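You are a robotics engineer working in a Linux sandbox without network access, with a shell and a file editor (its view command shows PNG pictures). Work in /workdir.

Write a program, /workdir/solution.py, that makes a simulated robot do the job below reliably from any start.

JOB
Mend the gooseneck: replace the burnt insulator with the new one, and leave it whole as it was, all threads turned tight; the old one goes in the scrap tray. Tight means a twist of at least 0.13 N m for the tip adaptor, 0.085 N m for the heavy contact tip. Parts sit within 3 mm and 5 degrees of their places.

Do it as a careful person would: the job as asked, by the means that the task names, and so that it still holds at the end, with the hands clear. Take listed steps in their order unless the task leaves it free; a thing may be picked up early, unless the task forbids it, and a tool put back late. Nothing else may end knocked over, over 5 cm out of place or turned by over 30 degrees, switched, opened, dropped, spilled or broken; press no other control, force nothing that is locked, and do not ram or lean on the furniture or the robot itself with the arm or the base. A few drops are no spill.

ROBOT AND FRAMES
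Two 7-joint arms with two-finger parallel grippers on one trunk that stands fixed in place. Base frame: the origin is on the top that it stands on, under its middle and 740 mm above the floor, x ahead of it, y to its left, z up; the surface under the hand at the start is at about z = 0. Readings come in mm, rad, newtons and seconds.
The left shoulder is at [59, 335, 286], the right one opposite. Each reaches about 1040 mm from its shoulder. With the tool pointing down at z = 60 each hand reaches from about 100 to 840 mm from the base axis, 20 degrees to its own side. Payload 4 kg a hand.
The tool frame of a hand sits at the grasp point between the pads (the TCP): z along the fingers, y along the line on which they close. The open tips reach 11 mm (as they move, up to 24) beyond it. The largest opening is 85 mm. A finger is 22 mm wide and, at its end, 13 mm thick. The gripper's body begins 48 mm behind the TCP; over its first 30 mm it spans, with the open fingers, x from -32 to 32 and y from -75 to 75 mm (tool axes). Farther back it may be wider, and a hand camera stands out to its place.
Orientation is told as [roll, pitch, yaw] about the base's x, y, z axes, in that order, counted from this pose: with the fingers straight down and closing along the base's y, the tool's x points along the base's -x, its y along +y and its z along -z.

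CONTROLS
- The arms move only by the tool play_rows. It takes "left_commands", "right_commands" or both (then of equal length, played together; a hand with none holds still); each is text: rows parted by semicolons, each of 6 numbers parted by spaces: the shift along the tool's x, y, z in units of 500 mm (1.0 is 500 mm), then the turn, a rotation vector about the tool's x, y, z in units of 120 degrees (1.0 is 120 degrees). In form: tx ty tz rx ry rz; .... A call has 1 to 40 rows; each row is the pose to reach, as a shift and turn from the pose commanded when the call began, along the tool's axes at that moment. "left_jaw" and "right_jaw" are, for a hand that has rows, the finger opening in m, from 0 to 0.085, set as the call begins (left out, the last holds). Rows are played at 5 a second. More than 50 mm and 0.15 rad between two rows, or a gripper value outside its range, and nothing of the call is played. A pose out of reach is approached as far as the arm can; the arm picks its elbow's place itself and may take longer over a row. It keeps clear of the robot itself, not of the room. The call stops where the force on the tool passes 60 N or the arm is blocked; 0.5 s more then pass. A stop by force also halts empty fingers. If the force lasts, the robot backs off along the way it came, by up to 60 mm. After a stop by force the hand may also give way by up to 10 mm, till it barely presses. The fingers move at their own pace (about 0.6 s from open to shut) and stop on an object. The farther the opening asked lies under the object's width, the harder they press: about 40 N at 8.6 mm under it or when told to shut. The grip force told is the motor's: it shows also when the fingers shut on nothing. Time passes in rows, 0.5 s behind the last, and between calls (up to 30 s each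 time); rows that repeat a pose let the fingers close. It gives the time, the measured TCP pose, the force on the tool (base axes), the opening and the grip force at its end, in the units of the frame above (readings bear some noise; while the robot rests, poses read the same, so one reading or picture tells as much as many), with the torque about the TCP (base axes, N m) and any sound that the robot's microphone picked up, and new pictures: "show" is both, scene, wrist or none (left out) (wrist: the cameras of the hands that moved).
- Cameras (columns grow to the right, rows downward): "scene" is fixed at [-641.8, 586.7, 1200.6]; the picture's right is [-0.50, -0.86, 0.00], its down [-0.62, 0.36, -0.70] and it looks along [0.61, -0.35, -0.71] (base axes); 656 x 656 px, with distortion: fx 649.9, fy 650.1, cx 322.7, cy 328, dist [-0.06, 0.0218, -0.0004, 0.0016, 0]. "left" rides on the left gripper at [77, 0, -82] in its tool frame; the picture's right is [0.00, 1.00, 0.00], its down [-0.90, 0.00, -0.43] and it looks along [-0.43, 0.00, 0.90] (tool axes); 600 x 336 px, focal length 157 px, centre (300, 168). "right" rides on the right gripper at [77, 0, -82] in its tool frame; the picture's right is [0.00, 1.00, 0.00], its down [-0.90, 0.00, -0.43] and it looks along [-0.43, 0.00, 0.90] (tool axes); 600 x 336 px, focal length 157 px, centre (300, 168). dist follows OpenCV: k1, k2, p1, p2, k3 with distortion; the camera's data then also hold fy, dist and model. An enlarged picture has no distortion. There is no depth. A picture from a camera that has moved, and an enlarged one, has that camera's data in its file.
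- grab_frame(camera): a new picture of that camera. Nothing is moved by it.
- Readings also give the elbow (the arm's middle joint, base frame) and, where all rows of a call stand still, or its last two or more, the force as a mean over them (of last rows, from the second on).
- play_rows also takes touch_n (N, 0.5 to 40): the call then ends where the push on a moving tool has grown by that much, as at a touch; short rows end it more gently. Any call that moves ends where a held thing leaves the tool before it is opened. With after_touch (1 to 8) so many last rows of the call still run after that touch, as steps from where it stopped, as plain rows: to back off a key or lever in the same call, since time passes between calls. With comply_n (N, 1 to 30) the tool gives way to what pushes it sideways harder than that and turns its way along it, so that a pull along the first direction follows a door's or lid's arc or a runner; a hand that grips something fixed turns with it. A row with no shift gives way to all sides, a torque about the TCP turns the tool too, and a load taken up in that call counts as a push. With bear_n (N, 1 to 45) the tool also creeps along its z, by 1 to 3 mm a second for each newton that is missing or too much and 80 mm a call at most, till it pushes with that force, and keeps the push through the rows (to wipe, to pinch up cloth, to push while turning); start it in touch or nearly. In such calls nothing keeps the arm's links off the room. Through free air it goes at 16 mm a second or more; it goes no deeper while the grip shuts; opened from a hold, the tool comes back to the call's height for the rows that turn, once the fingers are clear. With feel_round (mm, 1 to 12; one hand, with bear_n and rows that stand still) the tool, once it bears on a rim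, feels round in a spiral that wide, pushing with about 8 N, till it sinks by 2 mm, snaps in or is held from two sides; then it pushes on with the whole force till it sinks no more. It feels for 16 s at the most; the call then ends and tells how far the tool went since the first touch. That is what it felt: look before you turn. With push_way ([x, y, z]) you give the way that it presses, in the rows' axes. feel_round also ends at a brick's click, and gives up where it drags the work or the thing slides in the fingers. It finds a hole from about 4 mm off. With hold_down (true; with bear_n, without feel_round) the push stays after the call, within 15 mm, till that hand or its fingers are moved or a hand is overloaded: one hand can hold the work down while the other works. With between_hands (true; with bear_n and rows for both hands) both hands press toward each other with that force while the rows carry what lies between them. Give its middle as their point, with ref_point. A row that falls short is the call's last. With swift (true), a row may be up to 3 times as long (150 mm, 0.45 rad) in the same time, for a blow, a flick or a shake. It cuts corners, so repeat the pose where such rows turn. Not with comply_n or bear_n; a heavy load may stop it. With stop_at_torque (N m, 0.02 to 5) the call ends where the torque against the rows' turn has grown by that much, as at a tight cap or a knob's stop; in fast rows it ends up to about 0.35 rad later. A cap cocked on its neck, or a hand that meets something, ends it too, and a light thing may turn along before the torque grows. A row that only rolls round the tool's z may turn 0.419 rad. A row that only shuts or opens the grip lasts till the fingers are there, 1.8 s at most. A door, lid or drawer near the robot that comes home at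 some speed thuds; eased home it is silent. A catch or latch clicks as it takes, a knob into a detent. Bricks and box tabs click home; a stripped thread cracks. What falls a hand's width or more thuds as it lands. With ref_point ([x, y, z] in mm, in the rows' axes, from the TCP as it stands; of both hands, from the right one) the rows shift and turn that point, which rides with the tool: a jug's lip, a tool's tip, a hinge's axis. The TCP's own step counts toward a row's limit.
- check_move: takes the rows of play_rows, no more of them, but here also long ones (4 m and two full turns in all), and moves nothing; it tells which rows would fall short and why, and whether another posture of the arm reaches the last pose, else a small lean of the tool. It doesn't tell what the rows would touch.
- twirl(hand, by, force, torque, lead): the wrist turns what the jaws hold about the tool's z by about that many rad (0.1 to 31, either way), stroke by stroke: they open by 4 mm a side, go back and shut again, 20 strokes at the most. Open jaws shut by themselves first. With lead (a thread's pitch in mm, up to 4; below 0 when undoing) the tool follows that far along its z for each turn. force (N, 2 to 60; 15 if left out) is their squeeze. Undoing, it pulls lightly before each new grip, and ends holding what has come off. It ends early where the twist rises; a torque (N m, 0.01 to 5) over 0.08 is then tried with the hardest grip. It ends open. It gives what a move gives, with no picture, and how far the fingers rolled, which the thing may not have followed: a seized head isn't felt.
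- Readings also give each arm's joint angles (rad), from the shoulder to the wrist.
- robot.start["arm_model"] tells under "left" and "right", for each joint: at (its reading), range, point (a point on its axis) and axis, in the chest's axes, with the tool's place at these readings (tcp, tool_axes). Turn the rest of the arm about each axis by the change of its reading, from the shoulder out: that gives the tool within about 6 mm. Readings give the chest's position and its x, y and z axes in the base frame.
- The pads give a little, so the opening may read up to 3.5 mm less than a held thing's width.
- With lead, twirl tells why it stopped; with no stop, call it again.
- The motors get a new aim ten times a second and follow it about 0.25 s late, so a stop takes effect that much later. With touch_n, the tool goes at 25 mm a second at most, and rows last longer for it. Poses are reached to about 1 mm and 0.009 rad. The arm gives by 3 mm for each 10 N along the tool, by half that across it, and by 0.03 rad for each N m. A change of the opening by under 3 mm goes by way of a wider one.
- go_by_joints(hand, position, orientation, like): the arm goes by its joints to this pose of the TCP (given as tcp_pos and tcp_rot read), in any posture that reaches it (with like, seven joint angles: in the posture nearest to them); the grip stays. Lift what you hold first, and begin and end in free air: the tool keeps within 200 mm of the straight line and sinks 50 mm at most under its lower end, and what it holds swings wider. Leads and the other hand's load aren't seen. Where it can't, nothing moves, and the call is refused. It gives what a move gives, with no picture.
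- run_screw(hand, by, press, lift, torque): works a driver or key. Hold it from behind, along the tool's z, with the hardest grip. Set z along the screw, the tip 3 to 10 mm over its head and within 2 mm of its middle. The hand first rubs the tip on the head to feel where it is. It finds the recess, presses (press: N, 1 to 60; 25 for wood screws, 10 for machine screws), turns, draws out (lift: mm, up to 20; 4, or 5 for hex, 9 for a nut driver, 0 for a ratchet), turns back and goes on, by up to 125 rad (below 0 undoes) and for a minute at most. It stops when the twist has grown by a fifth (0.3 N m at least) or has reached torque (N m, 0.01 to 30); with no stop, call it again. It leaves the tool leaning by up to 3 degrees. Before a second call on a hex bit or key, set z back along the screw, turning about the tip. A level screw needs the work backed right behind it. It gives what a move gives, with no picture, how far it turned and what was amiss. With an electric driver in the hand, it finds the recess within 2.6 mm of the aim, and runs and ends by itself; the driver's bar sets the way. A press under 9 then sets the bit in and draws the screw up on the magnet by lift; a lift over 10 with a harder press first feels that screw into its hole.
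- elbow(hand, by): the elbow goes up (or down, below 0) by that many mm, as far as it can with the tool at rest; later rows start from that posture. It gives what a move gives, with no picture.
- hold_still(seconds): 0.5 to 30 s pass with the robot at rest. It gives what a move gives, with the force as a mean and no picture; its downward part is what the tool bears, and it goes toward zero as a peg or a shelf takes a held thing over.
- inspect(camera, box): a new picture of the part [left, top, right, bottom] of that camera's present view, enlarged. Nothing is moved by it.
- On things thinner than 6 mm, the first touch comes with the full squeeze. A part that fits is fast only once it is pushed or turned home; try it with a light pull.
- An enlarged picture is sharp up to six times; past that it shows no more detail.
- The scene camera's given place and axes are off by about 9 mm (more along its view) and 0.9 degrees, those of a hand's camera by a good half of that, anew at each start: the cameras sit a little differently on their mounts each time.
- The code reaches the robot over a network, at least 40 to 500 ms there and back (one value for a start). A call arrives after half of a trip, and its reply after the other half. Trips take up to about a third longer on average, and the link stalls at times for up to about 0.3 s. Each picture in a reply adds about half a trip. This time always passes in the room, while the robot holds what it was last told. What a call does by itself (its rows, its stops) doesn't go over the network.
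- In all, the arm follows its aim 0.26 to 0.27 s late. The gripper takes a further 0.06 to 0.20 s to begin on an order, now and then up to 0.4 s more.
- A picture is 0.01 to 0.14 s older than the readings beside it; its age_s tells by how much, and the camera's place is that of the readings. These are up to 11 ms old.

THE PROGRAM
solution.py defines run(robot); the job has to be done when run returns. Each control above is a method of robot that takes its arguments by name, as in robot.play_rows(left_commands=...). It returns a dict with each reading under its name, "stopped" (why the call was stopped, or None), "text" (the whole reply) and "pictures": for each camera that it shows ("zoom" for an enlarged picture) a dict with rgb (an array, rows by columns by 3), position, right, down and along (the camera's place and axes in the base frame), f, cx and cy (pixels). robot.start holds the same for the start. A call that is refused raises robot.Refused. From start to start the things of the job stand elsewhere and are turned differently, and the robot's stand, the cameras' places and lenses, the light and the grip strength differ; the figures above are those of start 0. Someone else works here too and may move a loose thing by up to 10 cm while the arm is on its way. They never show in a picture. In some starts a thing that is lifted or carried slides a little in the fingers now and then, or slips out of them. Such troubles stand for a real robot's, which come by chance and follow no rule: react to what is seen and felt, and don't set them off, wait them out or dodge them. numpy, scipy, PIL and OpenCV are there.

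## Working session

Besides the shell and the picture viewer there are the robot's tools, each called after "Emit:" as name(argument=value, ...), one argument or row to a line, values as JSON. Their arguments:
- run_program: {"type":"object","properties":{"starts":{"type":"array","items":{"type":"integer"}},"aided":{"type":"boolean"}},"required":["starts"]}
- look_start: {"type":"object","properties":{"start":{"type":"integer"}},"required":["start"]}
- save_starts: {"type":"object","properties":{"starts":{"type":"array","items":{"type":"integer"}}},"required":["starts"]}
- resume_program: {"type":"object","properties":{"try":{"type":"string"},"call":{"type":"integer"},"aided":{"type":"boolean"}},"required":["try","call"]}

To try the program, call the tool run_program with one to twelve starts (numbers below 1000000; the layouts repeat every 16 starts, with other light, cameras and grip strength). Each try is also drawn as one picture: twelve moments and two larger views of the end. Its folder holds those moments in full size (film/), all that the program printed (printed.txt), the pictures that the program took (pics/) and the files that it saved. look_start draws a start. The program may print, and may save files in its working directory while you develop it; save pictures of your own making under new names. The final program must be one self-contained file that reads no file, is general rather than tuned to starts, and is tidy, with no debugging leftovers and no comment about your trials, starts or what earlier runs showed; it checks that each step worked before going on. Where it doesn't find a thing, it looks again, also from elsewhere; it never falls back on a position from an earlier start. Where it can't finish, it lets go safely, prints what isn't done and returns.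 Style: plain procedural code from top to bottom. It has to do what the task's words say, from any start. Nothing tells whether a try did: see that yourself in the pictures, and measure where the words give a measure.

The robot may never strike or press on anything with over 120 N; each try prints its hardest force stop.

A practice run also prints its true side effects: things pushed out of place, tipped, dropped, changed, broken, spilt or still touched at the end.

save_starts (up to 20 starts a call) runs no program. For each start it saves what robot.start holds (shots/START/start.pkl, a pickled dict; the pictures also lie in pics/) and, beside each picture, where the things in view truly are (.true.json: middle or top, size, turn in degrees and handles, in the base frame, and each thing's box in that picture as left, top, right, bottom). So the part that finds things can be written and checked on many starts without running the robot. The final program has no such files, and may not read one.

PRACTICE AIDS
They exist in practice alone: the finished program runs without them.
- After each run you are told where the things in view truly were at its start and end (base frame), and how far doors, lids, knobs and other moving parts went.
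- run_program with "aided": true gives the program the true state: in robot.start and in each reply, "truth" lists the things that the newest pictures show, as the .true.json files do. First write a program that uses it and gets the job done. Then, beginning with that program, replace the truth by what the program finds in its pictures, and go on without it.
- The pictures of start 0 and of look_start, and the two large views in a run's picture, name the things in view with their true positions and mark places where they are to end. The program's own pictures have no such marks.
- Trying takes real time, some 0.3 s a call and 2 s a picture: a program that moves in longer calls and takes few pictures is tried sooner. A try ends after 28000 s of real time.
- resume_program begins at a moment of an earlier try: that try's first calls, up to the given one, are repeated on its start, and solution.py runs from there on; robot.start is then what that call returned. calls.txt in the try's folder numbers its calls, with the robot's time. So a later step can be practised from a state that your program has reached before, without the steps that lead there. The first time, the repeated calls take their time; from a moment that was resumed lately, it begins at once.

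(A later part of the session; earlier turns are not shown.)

```bash
cd /workdir; cat src/2_see.py
```

```text
# ---------------------------------------------------------------- pictures

def log_colour(rgb):
    level = np.log(cv2.GaussianBlur(rgb.astype(np.float32), (0, 0), 0.6) + 6)
    return np.dstack([level[..., 0] - level[..., 1], level[..., 2] - level[..., 1], level.mean(-1)])


def wood_colour(views):
    """The bench's colour as one camera sees it: the large, mildly warm share of its pictures."""
    colours = np.concatenate([view.colour[::3, ::3].reshape(-1, 3) for view in views])
    warmth = colours[:, 0] - colours[:, 1]
    chosen = (warmth > 0.05) & (warmth < 0.6)
    for _ in range(4):
        if not chosen.any():
            raise Setback('the bench is not in sight')
        wood = np.median(colours[chosen], 0)
        chosen = np.abs(warmth - wood[0] + wood[1]) < 0.1
    return wood


def make_view(hand, picture):
    return SimpleNamespace(
        hand=hand, colour=log_colour(picture['rgb']), f=picture['f'],
        position=np.array(picture['position'], float),
        centre=np.array([picture['cx'], picture['cy']]) - 0.5,
        axes=np.column_stack([picture['right'], picture['down'], picture['along']]))


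def look(hand):
    view = make_view(hand, call('grab_frame', camera=hand)['pictures'][hand])
    S.views.append(view)
    return view


def zoom(hand, point, size):
    """An enlarged view, about that many mm high, around the point."""
    first, (position, axes) = S.first_view[hand]
    now, now_axes = tool(hand)
    turn = now_axes @ axes.T
    view = SimpleNamespace(hand=hand, f=first.f, centre=first.centre, axes=turn @ first.axes,
                           position=now + turn @ (first.position - position))
    whole = np.array(first.colour.shape[1::-1])
    share = np.clip(size * view.f / np.linalg.norm(point - view.position) / whole[1], 1 / 6, 0.9)
    half = np.round(whole * share / 2).astype(int)
    middle = np.clip(project(view, point), half, whole - half).astype(int)
    box = np.r_[middle - half, middle + half].tolist()
    return make_view(hand, call('inspect', camera=hand, box=box)['pictures']['zoom'])


def mask(view, colour):
    low, high = (np.array(COLOURS[colour]).T + S.wood[view.hand]).astype(float)
    return cv2.inRange(view.colour, low, high).astype(np.float32) / 255


def camera(view, mount=None):
    """Place and axes of a view's camera, with the error of its mount taken out."""
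    mount = S.mount[view.hand] if mount is None else mount
    return view.position + view.axes @ mount[:3], view.axes @ Rotation.from_rotvec(mount[3:]).as_matrix()


def project(view, points, mount=None):
    position, axes = camera(view, mount)
    seen = (points - position) @ axes
    return seen[..., :2] / np.maximum(seen[..., 2:], 1e-2) * view.f + view.centre


def sample(image, pixels, border_mode=cv2.BORDER_CONSTANT):
    pixels = np.clip(pixels, -9, 9999).astype(np.float32)
    return cv2.remap(image, pixels[..., 0], pixels[..., 1], cv2.INTER_LINEAR, borderMode=border_mode)


# ---------------------------------------------------------------- large things on the bench

def layer(views, colour, height):
    """For each cell at that height, the share of the views that show the colour there."""
    points = np.dstack([GRID, np.full(GRID.shape[:2], float(height))])
    hits, count = 0, 0
    for view in views:
        pixels = project(view, points)
        open_view = np.ones(view.colour.shape[:2], np.float32)
        open_view[200:] = 0  # the hand's own fingers
        hits += sample(mask(view, colour) * open_view, pixels)
        count += sample(open_view, pixels)
    return hits / (count + 0.3)


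def match(views, pattern, yaws, least, near=None, reach=0):
    """The site at which a pattern of (colour, weight, points) fits best, if it scores enough."""
    pad = 60
    layers = {(colour, z): np.pad(layer(views, colour, z), pad)
              for colour, _, points in pattern for z in set(points[:, 2])}
    rows, columns = GRID.shape[:2]
    allowed = True if near is None else apart(GRID, near) < reach
    best, best_score = None, least
    for yaw in yaws:
        score = np.zeros((rows, columns), np.float32)
        for colour, weight, points in pattern:
            shifts = np.round(placed(points, (0, 0, yaw))[:, :2] / CELL).astype(int) + pad
            for (i, j), z in zip(shifts, points[:, 2]):
                score += weight / len(points) * layers[colour, z][i:i + rows, j:j + columns]
        score *= allowed
        cell = np.unravel_index(np.argmax(score), score.shape)
        if score[cell] > best_score:
            best, best_score = np.r_[GRID[cell], yaw], score[cell]
    return best


def find_gooseneck(views, near=None):
    """Site of the nozzle's axis, found by the black plate and its blue block."""
    rim = border(-40, 114, 37, 10)
    pattern = [('plate', 0.3, rim), ('wood', -0.6, rim), ('wood', 0.3, border(-56, 130, 53, 0)),
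               ('blue', 0.4, lattice([60, 70, 80], [-15, 0, 15], [35]))]
    yaws = np.arange(0, TURN, 0.05) if near is None else near[2] + np.arange(-0.2, 0.2, 0.01)
    return match(views, pattern, yaws, 0.35, near, 30)


def find_tray(views):
    pattern = [('yellow', 1.0, np.vstack([border(-54, 54, 39, 15), border(-25, 25, 15, 15)])),
               ('yellow', -1.0, border(-78, 78, 63, 15))]
    return match(views, pattern, np.arange(0, np.pi, 0.1), 0.35, S.neck, 650)


def tray_is_there(view):
    """Whether the view shows the tray's floor, and no wood, where the tray is taken to be."""
    floor = placed(lattice(np.linspace(-45, 45, 7), np.linspace(-30, 30, 5), [4]), S.tray)
    pixels = project(view, floor[None])
    yellow, wood = (sample(mask(view, colour), pixels).mean() for colour in ('yellow', 'wood'))
    return yellow > 0.4 and wood < 0.1


def on_sheet(across, rises):
    """Points on the leaflet's leaning sheet, counted from the middle of its lower edge."""
    grid = lattice(across, rises)
    return np.column_stack([grid[:, 0], 0.5 * grid[:, 1], grid[:, 1]])


def find_leaflet(views):
    """Site of the leaflet, which stands behind the gooseneck and faces the same way."""
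    inside = on_sheet(np.linspace(-200, 200, 9), [10, 90, 170, 250])
    before = lattice(np.linspace(-200, 200, 9), [-12], [0])
    beside = on_sheet([-225, 225], [10, 90, 170])
    pattern = [('white', 0.6, inside), ('wood', -1.0, inside), ('wood', 0.3, before), ('wood', 0.1, beside)]
    return match(views, pattern, S.neck[2] + np.arange(-0.6, 0.6, 0.03), 0.3, S.neck, 480)


def mark_bare(views):
    """Notes the cells at which these views show the bare bench."""
    points = np.dstack([GRID, np.zeros(GRID.shape[:2])])
    for view in views:
        wood = cv2.erode(mask(view, 'wood'), np.ones((3, 3)))
        S.bare |= sample(wood, project(view, points)) > 0.9


def find_bench_ends():
    """Notes where the bare bench ends: at the wall behind the gooseneck and at the front edge."""
    S.forward = toward(S.neck[2] - np.pi / 2)
    S.wall, S.front = np.percentile(GRID[S.bare] @ S.forward[:2], [1, 99]) + [15, 0]


def floor_at(points):
    """Height of what a part would rest on there."""
    heights = 10.0 * within(points, S.neck, -48, 122, 45)
    return heights if S.tray is None else np.where(within(points, S.tray, -65, 65, 50), 4.0, heights)


# ---------------------------------------------------------------- the parts in pictures

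def axis_of(places):
    heading, lean = places[..., 3], places[..., 4]
    return np.stack([np.sin(lean) * np.cos(heading), np.sin(lean) * np.sin(heading), np.cos(lean)], -1)


def length_of(name):
    return PARTS[name].shape[-1][2]


def radius_of(name):
    return max(stretch[1] for stretch in PARTS[name].shape)


def is_ring(name):
    return length_of(name) < 2 * radius_of(name)


def point_on(places, height):
    return places[..., :3] + height * axis_of(places)


def moved_along(places, distance):
    return np.concatenate([point_on(places, distance), places[..., 3:]], -1)


def stands(place):
    return np.cos(place[4]) > 0.7


def on_neck(place):
    return place[2] > 100


def contour(name, standing):
    """Points on a part's outline: height, radius, angle from the camera's side, the outward
    direction (along the radius, along the axis) and the colour within."""
    part = PARTS[name]
    _, _, top, top_radius, top_colour = part.shape[-1]
    foot, foot_radius, _, _, foot_colour = part.shape[0]
    circle, half = np.arange(0, TURN, TURN / 20), np.linspace(-1.3, 1.3, 8)
    points = [(top, part.bore, a, -1, 0, top_colour) for a in circle if standing and part.bore]
    if standing and name == 'nozzle':  # its sides mirror the bench, only the rim shows
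        return points + [(top, top_radius, a, 1, 0, top_colour) for a in circle]
    if standing and name == 'head':  # the tip's end face may shine
        top_colour = 'glint'
    flank, top_side = (FLANK, 0) if name == 'nozzle' else (0, np.pi)  # its end faces mirror it too
    points += [(top - 0.3, top_radius - 0.3 - flank, top_side + a, 1, 1, top_colour) for a in half]
    points += [(foot + 0.3, foot_radius - 0.3 - flank, a, 1, -1, foot_colour) for a in half]
    for low, low_radius, high, high_radius, colour in part.shape:
        for share in np.linspace(0.15, 0.85, 3 + int(high - low) // 12):
            height, radius = low + share * (high - low), low_radius + share * (high_radius - low_radius)
            points += [(height, radius - flank, a, 1, 0, colour) for a in (-np.pi / 2, np.pi / 2)]
    return points


def likeness(view, name, places, span):
    """From 0 to 1 for each place: how well the part's outline, looked at span mm to both
    sides, parts its own colour from another one."""
    points = contour(name, stands(places[0]))
    height, radius, angle, outward, onward = (np.array([p[k] for p in points])[:, None] for k in range(5))
    colours = np.array([p[5] for p in points])
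    eye = camera(view)[0]
    if name == 'nozzle' and not stands(places[0]):
        span += FLANK
    reach = max(1.2, span * view.f / np.linalg.norm(point_on(places, length_of(name)).mean(0) - eye))
    image = cv2.GaussianBlur(view.colour, (0, 0), 0.45 * reach)
    masks = {colour: cv2.GaussianBlur(mask(view, colour), (0, 0), 0.45 * reach) for colour in set(colours)}
    scores = []
    for batch in np.array_split(places, len(places) // 4000 + 1):
        axis = axis_of(batch)[:, None]
        sight = eye - point_on(batch, length_of(name) / 2)[:, None]
        facing = (sight * axis).sum(-1, keepdims=True)
        near_side = unit(sight - facing * axis) * np.where((facing > 0) | (name == 'nozzle'), 1, -1)
        radial = np.cos(angle) * near_side + np.sin(angle) * np.cross(axis, near_side)
        edge = batch[:, None, :3] + height * axis + radius * radial
        pixels = project(view, edge)
        normal = reach * unit(project(view, edge + 0.1 * (outward * radial + onward * axis)) - pixels)
        inner, outer = (sample(image, pixels + side * normal, cv2.BORDER_REPLICATE) for side in (-1, 1))
        step = np.tanh(np.linalg.norm(outer - inner, axis=-1) / 0.3)
        for colour, own in masks.items():
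            step[:, colours == colour] *= sample(own, (pixels - normal)[:, colours == colour])
        scores.append(step.mean(1))
    return np.concatenate(scores)


def fit(view, name, places, span=1.0):
    """The best of these places, bettered in the ways in which the part can move, and its likeness."""
    moves = [Z] if on_neck(places[0]) else [X, Y] if stands(places[0]) else [X, Y, 0.06 * YAW]
    return refine(view, name, places, moves, span)


def refine(view, name, places, moves, span=1.0):
    steps = lattice(*[[-1, 0, 1]] * len(moves)) @ np.array(moves)
    middle = length_of(name) / 2
    for scale in (span, span, 1, 1, 0.5, 0.5, 0.25, 0.25, 0.12):
        scores = likeness(view, name, places, max(0.6, scale))
        best = places[np.argmax(scores)]
        places = moved_along(moved_along(best, middle) + scale * steps, -middle)
    return best, scores.max()


def right_way_round(view, place):
    """The lying nozzle's place, turned end for end if its waist isn't on the side of its foot."""
    across = np.arange(-16, 16, 0.25)[:, None] * toward(place[3] + np.pi / 2)
    cuts = point_on(place, np.arange(18.5, 62)[:, None])[:, None] + across + 6 * UP
    widths = np.convolve(sample(mask(view, 'steel'), project(view, cuts)).sum(1), np.ones(5), 'valid')
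    if np.argmin(widths) > len(widths) / 2:
        return moved_along(place, length_of('nozzle')) + np.pi * YAW
    return place


def around(place, reach, step, turns=(0,)):
    """Places on a square about this one."""
    shifts = np.arange(-reach, reach + 0.01, step)
    return place + lattice(shifts, shifts, [0], turns, [0])


def sight_line(view, name, place):
    return np.r_[unit(point_on(place, length_of(name)) - camera(view)[0]), 0, 0]


def locate(view, name, place, reach):
    """The part's place and likeness in a view whose camera may be nearer or farther than it seems."""
    sight = sight_line(view, name, place)
    places = np.vstack([around(place + depth * sight, reach, 1) for depth in (-7, 0, 7)])
    found, score = refine(view, name, places, [X, Y, 3 * sight] + [0.06 * YAW] * (not stands(place)))
    sight = sight_line(view, name, found)
    return found + (place[2] - found[2]) / sight[2] * sight, score


def calibrate(views, name, places):
    """Sets a camera's mount from views of one part, which each of them saw at a place of its
    own. Gives the part's true place and the largest misfit that is left."""
    top = length_of(name) * axis_of(places[0])
    pixels = [project(view, point_on(place, length_of(name))) for view, place in zip(views, places)]

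    def misfit(guess):
        point = np.r_[guess[:2], places[0][2]] + top
        errors = [(project(view, point, guess[2:]) - pixel) / view.f * np.linalg.norm(point - view.position)
                  for view, pixel in zip(views, pixels)]
        return np.r_[np.ravel(errors), 0.2 * guess[2:5] / 3.5, 0.2 * guess[5:] / 0.006]

    result = least_squares(misfit, np.r_[places[0][:2], np.zeros(6)], x_scale=[1] * 5 + [0.005] * 3)
    S.mount[views[0].hand] = result.x[2:]
    return np.r_[result.x[:2], places[0][2:]], np.abs(result.fun[:-6]).max()
```

```bash
cd /workdir; cat src/3_move.py
```

```text
# ---------------------------------------------------------------- moving an arm

def frame(pose):
    return Rotation.from_euler('ZY', pose[3:5]).as_matrix() @ DOWN


def fingers(yaw, pitch):
    """The way in which the fingers point."""
    return frame([0, 0, 0, yaw, pitch])[:, 2]


def tool(hand):
    """Measured place and axes of the TCP."""
    axes = Rotation.from_euler('xyz', S.read[hand + '_tcp_rot']).as_matrix() @ DOWN
    return np.array(S.read[hand + '_tcp_pos'], float), axes


def bearing(hand, point):
    return np.arctan2(point[1] - SHOULDER[hand][1], point[0] - SHOULDER[hand][0])


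def pose_at(hand, point, yaw, pitch=0.0):
    """A pose whose yaw is wound as the wrist has to take it."""
    return np.r_[point[:3], bearing(hand, point) + (yaw - bearing(hand, point)) % TURN, pitch]


def take_measured_aim(hand):
    position, axes = tool(hand)
    yaw = np.arctan2(-axes[0, 1], axes[1, 1])
    S.aim[hand] = pose_at(hand, position, yaw, np.arctan2(-axes[:, 2] @ toward(yaw), -axes[2, 2]))
    S.axes[hand] = axes


def rows_along(start, way, step, turn=0.14):
    rows = []
    for end in way:
        change = end - start
        count = int(np.ceil(max(np.linalg.norm(change[:3]) / step, np.linalg.norm(change[3:]) / turn, 1e-9)))
        rows += [start + change * (index + 1) / count for index in range(count)]
        start = end
    return rows


def commands(hand, rows):
    lines, last = [], np.zeros(3)
    for row in rows:
        turn = Rotation.from_matrix(S.axes[hand].T @ frame(row)).as_rotvec()
        if np.linalg.norm(turn - last) > np.pi:
            turn -= TURN * unit(turn)
        last = turn
        shift = (row[:3] - S.aim[hand][:3]) @ S.axes[hand]
        lines.append(' '.join('%.6f' % value for value in np.r_[shift / 500, turn / (TURN / 3)]))
    return {hand + '_commands': '; '.join(lines)}


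def play(hand, way, step=40, jaw=None, **options):
    """Moves through these poses. Tells whether the move ended early."""
    if jaw is not None:
        options[hand + '_jaw'] = jaw / 1000
    rows = rows_along(S.aim[hand], way, step)
    for first in range(0, len(rows), 40):
        batch, start = rows[first:first + 40], S.aim[hand]
        reply = call('play_rows', **commands(hand, batch), **options)
        stopped, short = reply['stopped'] or '', 'out of reach' in reply['text']
        if "row's line" in reply['text']:
            line = batch[-1] - start
            share = (tool(hand)[0] - start[:3]) @ line[:3] / (line[:3] @ line[:3] + 1e-9)
            S.aim[hand] = start + share * line
            S.axes[hand] = frame(S.aim[hand])
        elif stopped or short or 'bear_n' in options:
            take_measured_aim(hand)
        else:
            S.aim[hand], S.axes[hand] = batch[-1], frame(batch[-1])
            sag = tool(hand)[0][2] - batch[-1][2]
            settled = len(batch) > 1 and np.allclose(*batch[-2:]) and abs(reply[hand + '_force'][2]) < 3
            if settled and abs(sag) > 2.5:  # a push leaves the commanded pose deeper than it reads
                S.aim[hand] = batch[-1] + sag * Z
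        if 'left the tool' in stopped and S.load[hand]:
            raise Setback('the %s slipped out of the fingers' % lose(hand))
        if 'limit' in stopped or 'blocked' in stopped:
            raise Setback('the %s arm was held up' % hand)
        if stopped or short:
            return True
    return False


def shift(hand, change, step=40, **options):
    return play(hand, [S.aim[hand] + change], step, **options)


def set_jaw(hand, width):
    """Gives the opening that the fingers come to."""
    play(hand, [S.aim[hand]], jaw=width)
    return S.read[hand + '_grip_width']


def first_short_row(hand, rows):
    """Index of the first of these poses that the arm would not get to, or None."""
    text = call('check_move', **commands(hand, rows))['text']
    if 'every row is in reach' in text:
        return None
    row = re.search(r'row (\d+)', text)
    return int(row.group(1)) - 1 if row else 0


def lower(hand, goal, beyond, step):
    """Goes over the goal and straight down. Gives the height left if something is touched, else 0."""
    play(hand, [S.aim[hand] + (goal[:2] - tool(hand)[0][:2]) @ np.array([X, Y])] * 2)
    stopped = shift(hand, (goal[2] - beyond - S.aim[hand][2]) * Z, step, touch_n=3)
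    return tool(hand)[0][2] - goal[2] if stopped else 0


# ---------------------------------------------------------------- keeping clear

def balls(points, radius):
    return np.column_stack([points, np.full(len(points), radius)])


def clutter():
    """Points on the rims of all that hides the bench and is none of the known things."""
    rim = GRID[(cv2.dilate(S.bare.astype(np.uint8), np.ones((3, 3))) > 0) & ~S.bare]
    unknown = ~within(rim, S.neck, -63, 137, 60) & (apart(rim, S.neck) < 700)
    unknown &= rim @ S.forward[:2] < S.front - 10
    if S.tray is not None:
        unknown &= ~within(rim, S.tray, -85, 85, 70)
    return np.vstack([np.insert(rim[unknown], 2, z, axis=1) for z in (12, 38)])


def obstacles(hand, target=None):
    """What is in a hand's way, as balls (x, y, z, radius), without what is right at the target."""
    plate = lattice(np.linspace(-42, 116, 14), np.linspace(-39, 39, 7), [4])
    block = lattice(np.linspace(36, 79, 5), np.linspace(-18, 18, 4), [34])
    neck = np.vstack([np.linspace([45, 0, 45], [0, 0, 95], 7), [[0, 0, 108]]])
    mast = lattice([0], [0], np.arange(20, 400, 20))
    column = np.linspace([1, 1, 0], [1, 1, 1], 13) * SHOULDER[other(hand)]
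    things = [balls(placed(plate, S.neck), 7), balls(placed(block, S.neck), 9),
              balls(placed(neck, S.neck), 17), balls(mast, 27), balls(column[:3], 46),
              balls(column[3:], 36), balls(clutter(), 3)]
    if S.leaflet is not None:
        sheet = on_sheet(np.linspace(-215, 215, 19), np.linspace(5, 255, 12))
        things.append(balls(placed(sheet, S.leaflet), 18))
    if S.tray is not None:
        things.append(balls(placed(border(-63, 63, 48, 21, 16), S.tray), 5))
    for name, place in S.place.items():
        if target is None or apart(place, target) > 5:
            heights = np.linspace(radius_of(name) / 2, length_of(name) - radius_of(name) / 2, 6)
            things.append(balls(point_on(place, heights[:, None]), radius_of(name)))
    things = np.vstack(things)
    return things if target is None or not on_neck(target) else things[apart(things, target) > 20]


def room(hand, poses, jaw, things, slack=0):
    """The least distance from the hand, at any of these poses, to the things, the bench and
    the wall, which counts as that much farther off."""
    half = jaw / 2
    boxes = [((-20, -half - 35, -48), (20, half + 35, -14)), ((-34, -70, -85), (34, 70, -48)),
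             ((-62, -46, -370), (45, 46, -70)), ((40, -22, -120), (108, 22, -72)),
             ((40, -50, -180), (103, 50, -140)), ((-11, -half - 14, -14), (11, half + 14, 24))]
    load = S.load[hand]
    if load:
        ends = np.array([load.foot, load.foot + length_of(load.name) * load.axis])
        girth = radius_of(load.name) * np.sqrt(np.maximum(1 - load.axis ** 2, 0))
        boxes.append((ends.min(0) - girth, ends.max(0) + girth + SLIDE * UP))
    middle, size = np.mean(boxes, 1), np.ptp(boxes, axis=1) / 2
    least = np.inf
    for pose in poses:
        axes = frame(pose)
        near = things[np.linalg.norm(things[:, :3] - pose[:3] + 140 * axes[:, 2], axis=1) < 300]
        outside = np.abs(((near[:, :3] - pose[:3]) @ axes)[:, None] - middle) - size
        gaps = np.linalg.norm(np.maximum(outside, 0), axis=-1) - near[:, 3:]
        least = min(least, gaps.min(initial=np.inf))
        for normal, offset in ((UP, 0), (S.forward, S.wall - slack)):
            gaps = pose[:3] @ normal - offset + middle @ (normal @ axes) - size @ np.abs(normal @ axes)
            least = min(least, gaps[:5].min())  # the fingertips may come down to the bench
        if least < 0:
            break
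    return least


def in_reach(hand, pose):
    wrist = pose[:3] - 309 * frame(pose)[:, 2]
    roll = pose[3] - bearing(hand, wrist)
    return (250 < np.linalg.norm(wrist - SHOULDER[hand]) < 728 and apart(pose, SHOULDER[hand]) > 120
            and 0.3 < roll < TURN - 0.3)


def onward(pose, distance):
    """The shift by that distance along the fingers."""
    return np.r_[distance * fingers(*pose[3:]), 0, 0]


def ranked(hand, poses, jaw, target=None, least=2, depth=0):
    """Those of the poses that are in reach and have at least that room, also above them and that
    deep onward: the handiest first, and of those turned alike only the one with most room."""
    things, best = obstacles(hand, target), {}
    low, high = S.window if target is not None and on_neck(target) else (-np.inf, np.inf)
    for pose in poses:
        if in_reach(hand, pose) and low + 0.35 < pose[3] < high - 0.35:
            way = [pose + onward(pose, step) for step in range(depth, 0, -25)]
            gap = min(room(hand, way + [pose + rise * Z for rise in (0, 20, 45)], jaw, things), 15)
            cost = 0.4 * abs(pose[3] - S.aim[hand][3]) + 6 * abs(pose[4]) - 0.2 * gap - 2 * min(gap, 2)
            turn = tuple(pose[3:].round(2))
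            if gap > least and (turn not in best or cost < best[turn][0] - 0.3):
                best[turn] = cost, pose
    return [pose for _, pose in sorted(best.values(), key=lambda pair: pair[0])]


def swing(hand, start, end, bulge):
    """Poses from start to end on an arc round the arm's base, bulging sideways by that angle."""
    ends = np.array([[apart(pose, SHOULDER[hand]), bearing(hand, pose), *pose[2:]] for pose in (start, end)])
    arc = np.linspace(*ends, len(rows_along(start, [end], 33)) + 1 + round(20 * abs(bulge)))
    arc += bulge * np.sin(np.linspace(0, np.pi, len(arc)))[:, None] * [0, 1, 0, 1, 0]
    return [np.r_[SHOULDER[hand][:2] + radius * toward(angle)[:2], rest] for radius, angle, *rest in arc]


def route(hand, goal, end, jaw, things):
    """A clear way to the end pose, from which the hand can go on to the goal, or None."""
    start, checks = S.aim[hand], 0
    slack = max(13, 16 - room(hand, [start + 300 * Z], jaw, things[:0]))  # no height gets it off the wall
    for bulge in (0, 0.3, -0.3):
        for height in (0, 110, 160, 210, 260, 295, 330, 370):
            arc = swing(hand, *(pose + max(height - pose[2], 0) * Z for pose in (start, end)), bulge)
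            if height and height <= min(start[2], end[2]) or room(hand, arc, jaw, things, slack) < 15:
                continue
            rows = rows_along(start, arc + [end], 40)
            rows = rows[:-1:len(rows) // 38 + 1] + [end, goal]
            short, checks = first_short_row(hand, rows), checks + 1
            if short is None:
                return arc + [end, end]
            if short >= len(rows) - 2 or checks == 4:
                return None
            if checks % 2 == 0:
                break
    return None


def raise_elbow(hand):
    """Brings the elbow back on top, as it may meet the wall when it swings out sideways."""
    position, axes = tool(hand)
    line = unit(position - 309 * axes[:, 2] - SHOULDER[hand])
    upper_arm = np.array(S.read[hand + '_elbow']) - SHOULDER[hand]
    out = upper_arm - (upper_arm @ line) * line
    missing = np.linalg.norm(out) * np.linalg.norm(line[:2]) - out[2]
    if abs(out @ unit(np.cross(line, UP))) > 70:
        call('elbow', hand=hand, by=float(missing))


def travel(hand, goals, above=0, jaw=None):
    raise_elbow(hand)
    things, width = obstacles(hand), max(jaw or 0, S.read[hand + '_grip_width'])
    for goal in goals[:30]:
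        way = abs(goal[3] - S.aim[hand][3]) < 4.7 and route(hand, goal, goal + above * Z, width, things)
        if way:
            S.resting[hand] = False
            if not play(hand, way, jaw=jaw):
                S.arrival[hand] = goal
                return goal
    return None


def retreat(hand):
    """Brings a low hand high up and to half its reach, from where it gets on most easily. It starts
    on the very line by which it came down, as that may be the only one clear of the robot itself."""
    if S.aim[hand][2] > 340:
        return False
    if apart(S.arrival[hand], S.aim[hand]) < 10:
        play(hand, [np.r_[S.arrival[hand][:2], S.aim[hand][2:]]])
    angle = bearing(hand, S.aim[hand])
    poses = [np.r_[SHOULDER[hand][:2] + 420 * toward(angle + turn)[:2], 360, yaw + turn, 0]
             for turn in (0.3 * OUTWARD[hand], 0) for yaw in (angle + np.pi, S.aim[hand][3])]
    return travel(hand, poses) is not None


def go(hand, goals, above=0, jaw=None):
    """Brings the hand, clear of all things, that far above the first of the goals that it can get
    to. Gives that goal, or None."""
    if not goals:
        return None
    if not S.resting[other(hand)]:
        rest(other(hand))
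    joints = S.read[hand + '_joint angles']
    if abs(joints[2]) > 1.7 or abs(joints[4]) > 2.2:  # wound up, which narrows the wrist's range
        rest(hand)
    goal = travel(hand, goals, above, jaw)
    return travel(hand, goals, above, jaw) if goal is None and retreat(hand) else goal


def overhead(hand, point, height=290, roll=np.pi):
    """Poses high over the point, or as near to it as the arm gets, by preference at that roll."""
    point = point[:2] + max(S.wall + 110 - point[:2] @ S.forward[:2], 0) * S.forward[:2]
    angle = bearing(hand, point)
    radius = np.clip(apart(point, SHOULDER[hand]), 260, 650)
    spot = SHOULDER[hand][:2] + radius * toward(angle)[:2]
    return [np.r_[spot, height, angle + turn, 0] for turn in sorted(ROLLS, key=lambda turn: abs(turn - roll))]


def parking_pose(hand, turn, radius):
    angle = bearing(hand, S.neck) + OUTWARD[hand] * turn
    return np.r_[SHOULDER[hand][:2] + radius * toward(angle)[:2], 440, angle + np.pi, 0]


def rest(hand):
    """Draws the arm back out of the other one's way. The helper, whose base may be close to the
    gooseneck, goes on to lean away from it."""
    retreat(hand)
    poses = [parking_pose(hand, 1.5, 230), parking_pose(hand, 2.7, 420)]
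    if hand == S.worker or room(hand, poses, 85, obstacles(hand)) < 30:
        poses = [parking_pose(hand, 0, 230)]
    for pose in poses:
        call('go_by_joints', hand=hand, position=pose[:3].tolist(),
             orientation=[0, 0, (pose[3] + np.pi) % TURN - np.pi],
             like=[OUTWARD[hand] * (np.pi - pose[3]), 0, 0, 1.4, 0, 1.76, 0])
    take_measured_aim(hand)
    S.resting[hand] = True
```

```bash
cd /workdir; sed -n 1,330p src/4_job.py
```

```text
# ---------------------------------------------------------------- finding the parts

def home_of(name):
    return np.array([S.neck[0], S.neck[1], PARTS[name].home, 0, 0])


def note_place(name, place):
    S.place[name] = S.last_seen[name] = place
    if not on_neck(place):  # the bench under a known part counts as free
        S.bare |= apart(GRID, point_on(place, length_of(name) / 2)) < 30


def lose(hand):
    """Notes that the hand's part is gone and where to look for it. Gives its name."""
    S.fallen, S.load[hand] = S.load[hand].name, None
    S.last_seen[S.fallen] = np.r_[tool(hand)[0][:2], 0, 0, 0]
    return S.fallen


def close_view(hand, name, place):
    if stands(place):
        return zoom(hand, point_on(place, 0.85 * length_of(name)), 70)
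    return zoom(hand, point_on(place, 0.5 * length_of(name)), 60 + length_of(name))


def postures(name, centre, reach, step):
    """Places at which the part could stand round a point, and those at which it could lie."""
    centre = np.r_[centre[:2], 0, 0, 0]
    headings = np.arange(0, np.pi if is_ring(name) else TURN, 0.2)
    standing = around(centre, reach, step)
    lying = around(centre + np.pi / 2 * PITCH, reach, 2 * step, headings)
    standing[:, 2], lying[:, 2] = floor_at(standing), floor_at(lying) + radius_of(name)
    return [standing, moved_along(lying, -length_of(name) / 2)]


def spot_part(view, name, kinds, span):
    """The best place of these kinds for the part in the view, and by how much it is like enough."""
    fits = [fit(view, name, places, span) for places in kinds if len(places)]
    found, score = max(fits, key=lambda pair: pair[1])
    if on_neck(found):
        return np.maximum(found, home_of(name)), score - SURE
    return found, score - PARTS[name].sure


def confirm(hand, name, leeway=0.1):
    """Looks closely where the part is taken to be, and notes its place, or that it isn't there.
    Where the part is expected, a poorer likeness by that leeway will do."""
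    place = S.place.pop(name)
    if on_neck(place):
        kinds = [home_of(name) + np.arange(-2, 22)[:, None] * Z]
    elif is_ring(name):
        kinds = postures(name, point_on(place, length_of(name) / 2), 12, 1.5)
    else:
        kinds = [around(place, 12, 1.5, [0] if stands(place) else [-0.2, -0.1, 0, 0.1, 0.2])]
    found, margin = spot_part(close_view(hand, name, place), name, kinds, 1.0)
    if margin > -leeway:
        note_place(name, found)
    return name in S.place


def with_neighbours(point):
    """The point, and those of six round it that are near the bare bench."""
    points = [point[:3] + 200 * toward(angle) for angle in HEX * np.arange(6)]
    return [point[:3]] + [point for point in points if S.bare[apart(GRID, point) < 110].any()]


def open_bench(hand, name, eye):
    """The cells at which a lost part may be found: on the bench, plate or tray, not behind one of
    the known things as seen from the eye, and not where a search was misled before."""
    cells = cv2.dilate(S.bare.astype(np.uint8), np.ones((7, 7) if is_ring(name) else (1, 1)))
    cells |= floor_at(GRID) > 0
    things = obstacles(hand)
    for ball in things[(things[:, 3] >= 9) & (things[:, 2] < eye[2] - 60)]:
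        scale = (eye[2] - 10) / (eye[2] - ball[2])
        cells &= apart(GRID, eye + scale * (ball[:3] - eye)) > scale * (ball[3] + 3)
    for point in S.followed:
        cells &= apart(GRID, point) > 25
    return cells > 0


def scan(hand, name, station):
    """Looks for the part on the gooseneck and on the bench round a point."""
    view = look(hand)
    mark_bare([view])
    cells, finds = open_bench(hand, name, view.position), []
    for centre in with_neighbours(station):
        kinds = [places[cells[cell_of(point_on(places, length_of(name) / 2))]]
                 for places in postures(name, centre, 126, 2)]
        kinds.append(home_of(name) + np.arange(0, 22)[:, None] * Z)
        finds.append(spot_part(zoom(hand, np.r_[centre[:2], 20], 330), name, kinds, 2.5))
    found, margin = max(finds, key=lambda pair: pair[1])
    if margin <= 0:
        return False
    if name == 'nozzle' and not stands(found):
        view = close_view(hand, name, found)
        found = right_way_round(view, fit(view, name, around(found, 6, 1.5))[0])
    S.place[name] = found
    return confirm(hand, name, 0)


def search(name):
    """Looks for the part round where it was last seen, from several sides, and then from farther off."""
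    last = S.last_seen[name]
    stations = [(last, roll) for roll in (np.pi, 1.6, 4.7)]
    stations += [(point, np.pi) for point in with_neighbours(last)[1:]]
    for station, roll in stations:
        hands = sorted((S.worker, other(S.worker)), key=lambda hand: apart(station, SHOULDER[hand]) > 800)
        for hand in hands:
            if go(hand, overhead(hand, station, 290, roll), jaw=85) is not None:
                if scan(hand, name, station):
                    S.followed.append(point_on(S.place[name], length_of(name) / 2))
                    return
                break
    S.followed = []
    raise Setback('the %s is not to be seen' % name)


def align_camera(hand, name):
    """Finds the error of the camera's mount by looking at one part from several sides."""
    start, views, places = S.aim[hand], [], []
    for rise, turn in ((45, 0), (45, 1), (20, -1), (0, 1), (0, 0)):
        goals = [np.r_[S.place[name][:2], start[2:]] + rise * Z + share * turn * YAW for share in (1, 0.6)]
        if go(hand, goals) is None:
            continue
        view = close_view(hand, name, S.place[name])
        found, score = locate(view, name, S.place[name], 24)
        if score > SURE:
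            views, places, S.place[name] = views + [view], places + [found], found
        if rise:
            look(hand)
    if len(views) < 4:
        raise Setback('the %s is not clearly seen' % name)
    place = calibrate(views, name, places)[0]
    place, misfit = calibrate(views, name, [locate(view, name, place, 2)[0] for view in views])
    if misfit > 1.5:
        raise Setback('the views of the %s disagree' % name)
    note_place(name, place)
    S.aligned.add(hand)


def look_round(hand):
    rolls = (1.05, np.pi, 5.24)
    angle = bearing(hand, S.aim[hand])
    for roll in rolls[::1 if S.aim[hand][3] - angle < np.pi else -1]:
        pose = np.r_[S.aim[hand][:3], angle + roll, 0]
        if first_short_row(hand, rows_along(S.aim[hand], [pose], 40, 1.0)) is None:
            play(hand, [pose, pose])
            look(hand)
    S.wood[hand] = wood_colour([view for view in S.views if view.hand == hand])


def find_the_gooseneck():
    for hand in HANDS:
        again = hand in S.wood  # then it looks from somewhere else than before
        angle = bearing(hand, S.aim[hand]) - OUTWARD[hand] * 0.3 * again
        radius = min(apart(S.aim[hand], SHOULDER[hand]), 450)  # so that the camera clears the wall
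        pose = np.r_[SHOULDER[hand][:2] + radius * toward(angle)[:2], S.aim[hand][2:]]
        if apart(pose, S.aim[hand]) > 10 and first_short_row(hand, [pose]) is None:
            play(hand, [pose])
        look_round(hand)
    S.neck = find_gooseneck(S.views)
    if S.neck is None:
        raise Setback('the gooseneck is not in sight')
    mark_bare(S.views)
    find_bench_ends()
    S.worker = min(HANDS, key=lambda hand: abs(apart(S.neck, SHOULDER[hand]) - 520))
    S.carriers = S.worker, other(S.worker)


def measure_the_gooseneck():
    hand = S.worker
    note_place('nozzle', home_of('nozzle'))
    if go(hand, overhead(hand, S.neck, 245, np.pi + OUTWARD[hand] * 1.6), jaw=50) is None:
        raise Setback('the gooseneck is out of reach')
    align_camera(hand, 'nozzle')
    site = find_gooseneck(S.views, S.neck)
    S.neck = np.r_[S.place['nozzle'][:2], S.neck[2] if site is None else site[2]]
    S.hex = S.neck[2]
    for name in ('guard', 'head', 'burnt insulator'):
        note_place(name, home_of(name))
    S.window = [wrist_limit(hand, -1), wrist_limit(hand, 1)]
    S.tray, S.leaflet = find_tray(S.views), find_leaflet(S.views)
    mark_bare(S.views)
    find_bench_ends()
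    red = match(S.views, [('red', 1.0, border(-5, 5, 5, 10, 3))], [0], 0.15, S.neck, 450)
    S.last_seen['new insulator'] = np.r_[S.neck[:2], 0, 0, 0]
    if red is not None:
        note_place('new insulator', np.r_[red[:2], 0, 0, 0])


def wrist_limit(hand, sense):
    """The farthest yaw to which the hand can turn over the gooseneck in that sense, with a little
    room to spare toward the other arm."""
    end = bearing(hand, S.neck) + ROLLS[-(sense > 0)]
    spot = S.neck[:2] + 5 * unit(SHOULDER[other(hand)][:2] - S.neck[:2])
    for height in (165, 205, 290):
        start = np.r_[spot, height, S.aim[hand][3], 0]
        rows = [start] + rows_along(start, [start + (end - start[3]) * YAW], 40, 0.15)
        short = first_short_row(hand, rows)
        end = rows[-1 if short is None else max(short - 2, 0)][3]
    return end


# ---------------------------------------------------------------- picking up and setting down

def opening(name):
    return 2 * radius_of(name) + 15


def hover_height(name):
    return max(55, length_of(name) + 40 - PARTS[name].grip)


def overlap(name):
    """How far the fingers reach down the standing part, and so how far it can slide in them."""
    return length_of(name) + 24 - PARTS[name].grip


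def pads_at(hand, point, yaw, pitch):
    """The pose that has the pads' ends at the point, raised by as much as their corners dip."""
    dip = 8 * (np.cos(pitch) - 1) + 11 * abs(np.sin(pitch))
    return pose_at(hand, point + dip * UP - 16 * fingers(yaw, pitch), yaw, pitch)


def standing_grasps(hand, name, place, style):
    """Poses for gripping a standing part: plain ones from straight above, or also those for
    tight places, which lean or take the part near the pads' edge."""
    yaws = S.hex + HEX * np.arange(6) if name == 'head' else bearing(hand, place) + style.rolls
    pads = point_on(place, PARTS[name].grip - 16)
    return [pads_at(hand, pads + offset * toward(yaw), yaw, pitch)
            for yaw, pitch, offset in lattice(yaws, style.pitches, style.offsets)]


def lying_grasps(hand, name, place, style):
    """Poses for gripping a lying part. In the plain ones the hand leans over its top end, so that
    it leans back once the part stands; the others mostly serve to carry it elsewhere."""
    tilts = lattice([0, np.pi], style.pitches)
    if style is PLAIN:
        tilts = [(0, 0.9), (0, 1.05), (np.pi, -0.55), (np.pi, -0.67), (np.pi, -0.8)]
    rises = [0, 9] if name == 'nozzle' and style is not PLAIN else [0]  # 9 is enough to clear the plate
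    poses = []
    for side, pitch in tilts:
        lean = pitch * np.cos(side)
        height = place[2] - radius_of(name) + 2 + 24 * np.cos(lean) + 11 * abs(np.sin(lean))
        along = PARTS[name].waist - 8.5 + 24 * np.sin(lean) + 11 * np.cos(lean)
        for offset, rise in lattice([0] if is_ring(name) else style.offsets, rises):
            point = point_on(place, along + 2 * offset)
            poses.append(pose_at(hand, np.r_[point[:2], height + rise], place[3] + side, pitch))
    if is_ring(name) and style is not PLAIN:  # by its end faces, for where it has rolled against something
        middle, yaws = point_on(place, PARTS[name].waist), place[3] + np.array([-0.5, 0.5]) * np.pi
        poses += [pads_at(hand, middle + offset * toward(yaw), yaw, pitch)
                  for yaw, pitch, offset in lattice(yaws, style.pitches, style.offsets)]
    return poses


def grasps(hand, name, place, style):
    """The poses to which the hand comes down for gripping the part in that style."""
    poses = (standing_grasps if stands(place) else lying_grasps)(hand, name, place, style)
    return [pose - onward(pose, style.depth) for pose in poses]


def easy_to_grip(hand, name, place):
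    return bool(ranked(hand, grasps(hand, name, place, PLAIN), opening(name)))


def in_the_way(name):
    """The parts on the bench that stand close by this one and higher than it."""
    place = S.place[name]
    return [neighbour for neighbour, spot in S.place.items()
            if stands(spot) and (length_of(neighbour) > length_of(name) or not stands(place))
            and not (on_neck(spot) or on_neck(place) or in_tray(neighbour)) and apart(spot, place) < SPACING]


def approach(name, user):
    """Brings a hand over the part, by preference its user. Gives the hand, the style of its grasp
    and which of that style it is."""
    place, neighbours, hands = S.place[name], in_the_way(name), (user, other(user))
    styles = [PLAIN] if on_neck(place) else [PLAIN, CRAMPED]
    tries = [(hand, style, 2) for hand in hands for style in styles]
    if not on_neck(place) and not neighbours:  # room is reckoned amply, and the hand feels its way
        for style, least in ((SLANTING, 2), (CRAMPED, -3), (SLANTING, -3)):
            tries += [(hand, style, least) for hand in hands]
    for hand, style, least in tries:
        poses = grasps(hand, name, place, style)
        goals = ranked(hand, poses, opening(name), place, least, style.depth)
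        goal = go(hand, goals, hover_height(name), opening(name))
        if goal is not None:
            return hand, style, [pose is goal for pose in poses].index(True)
    if neighbours:
        set_down(grab(neighbours[0], S.worker), S.worker)
        raise Setback('the %s stood in the way of the %s' % (neighbours[0], name))
    del S.place[name]
    raise Setback('no hand can get at the %s' % name)


def hover(name, user):
    """Ends with a hand over the part, which it has just seen. Gives the hand, the pose to come
    down to and the shift from there to the grasp."""
    for _ in range(5):
        if name not in S.place:
            search(name)
        expected = S.place[name]
        hand, style, index = approach(name, user)
        if hand not in S.aligned:
            try:
                align_camera(hand, name)
            except Setback:
                del S.place[name]
                raise
        elif confirm(hand, name):
            place = S.place[name]
            if apart(place, expected) < 4 and axis_of(place) @ axis_of(expected) > 0.9:
                goal = grasps(hand, name, place, style)[index]
                inward = onward(goal, style.depth)
                if first_short_row(hand, [goal + hover_height(name) * Z, goal, goal + inward]) is None:
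                    return hand, goal, inward
    raise Setback('the %s is not where it seems to be' % name)


def close_on(hand, name, goal, inward, width):
    """Goes down and in to the part and shuts the fingers, which should come to that width."""
    play(hand, [np.r_[S.aim[hand][:3], goal[3:]]])
    free = lower(hand, goal, 0, 4) <= 3
    entry = S.aim[hand]
    if free and inward.any():
        shift(hand, inward, 4, touch_n=3)
        free = np.linalg.norm(entry + inward - S.aim[hand]) < 4
    if not free or abs(set_jaw(hand, 0) - width) > 2:
        play(hand, [entry], 8, jaw=opening(name))
```

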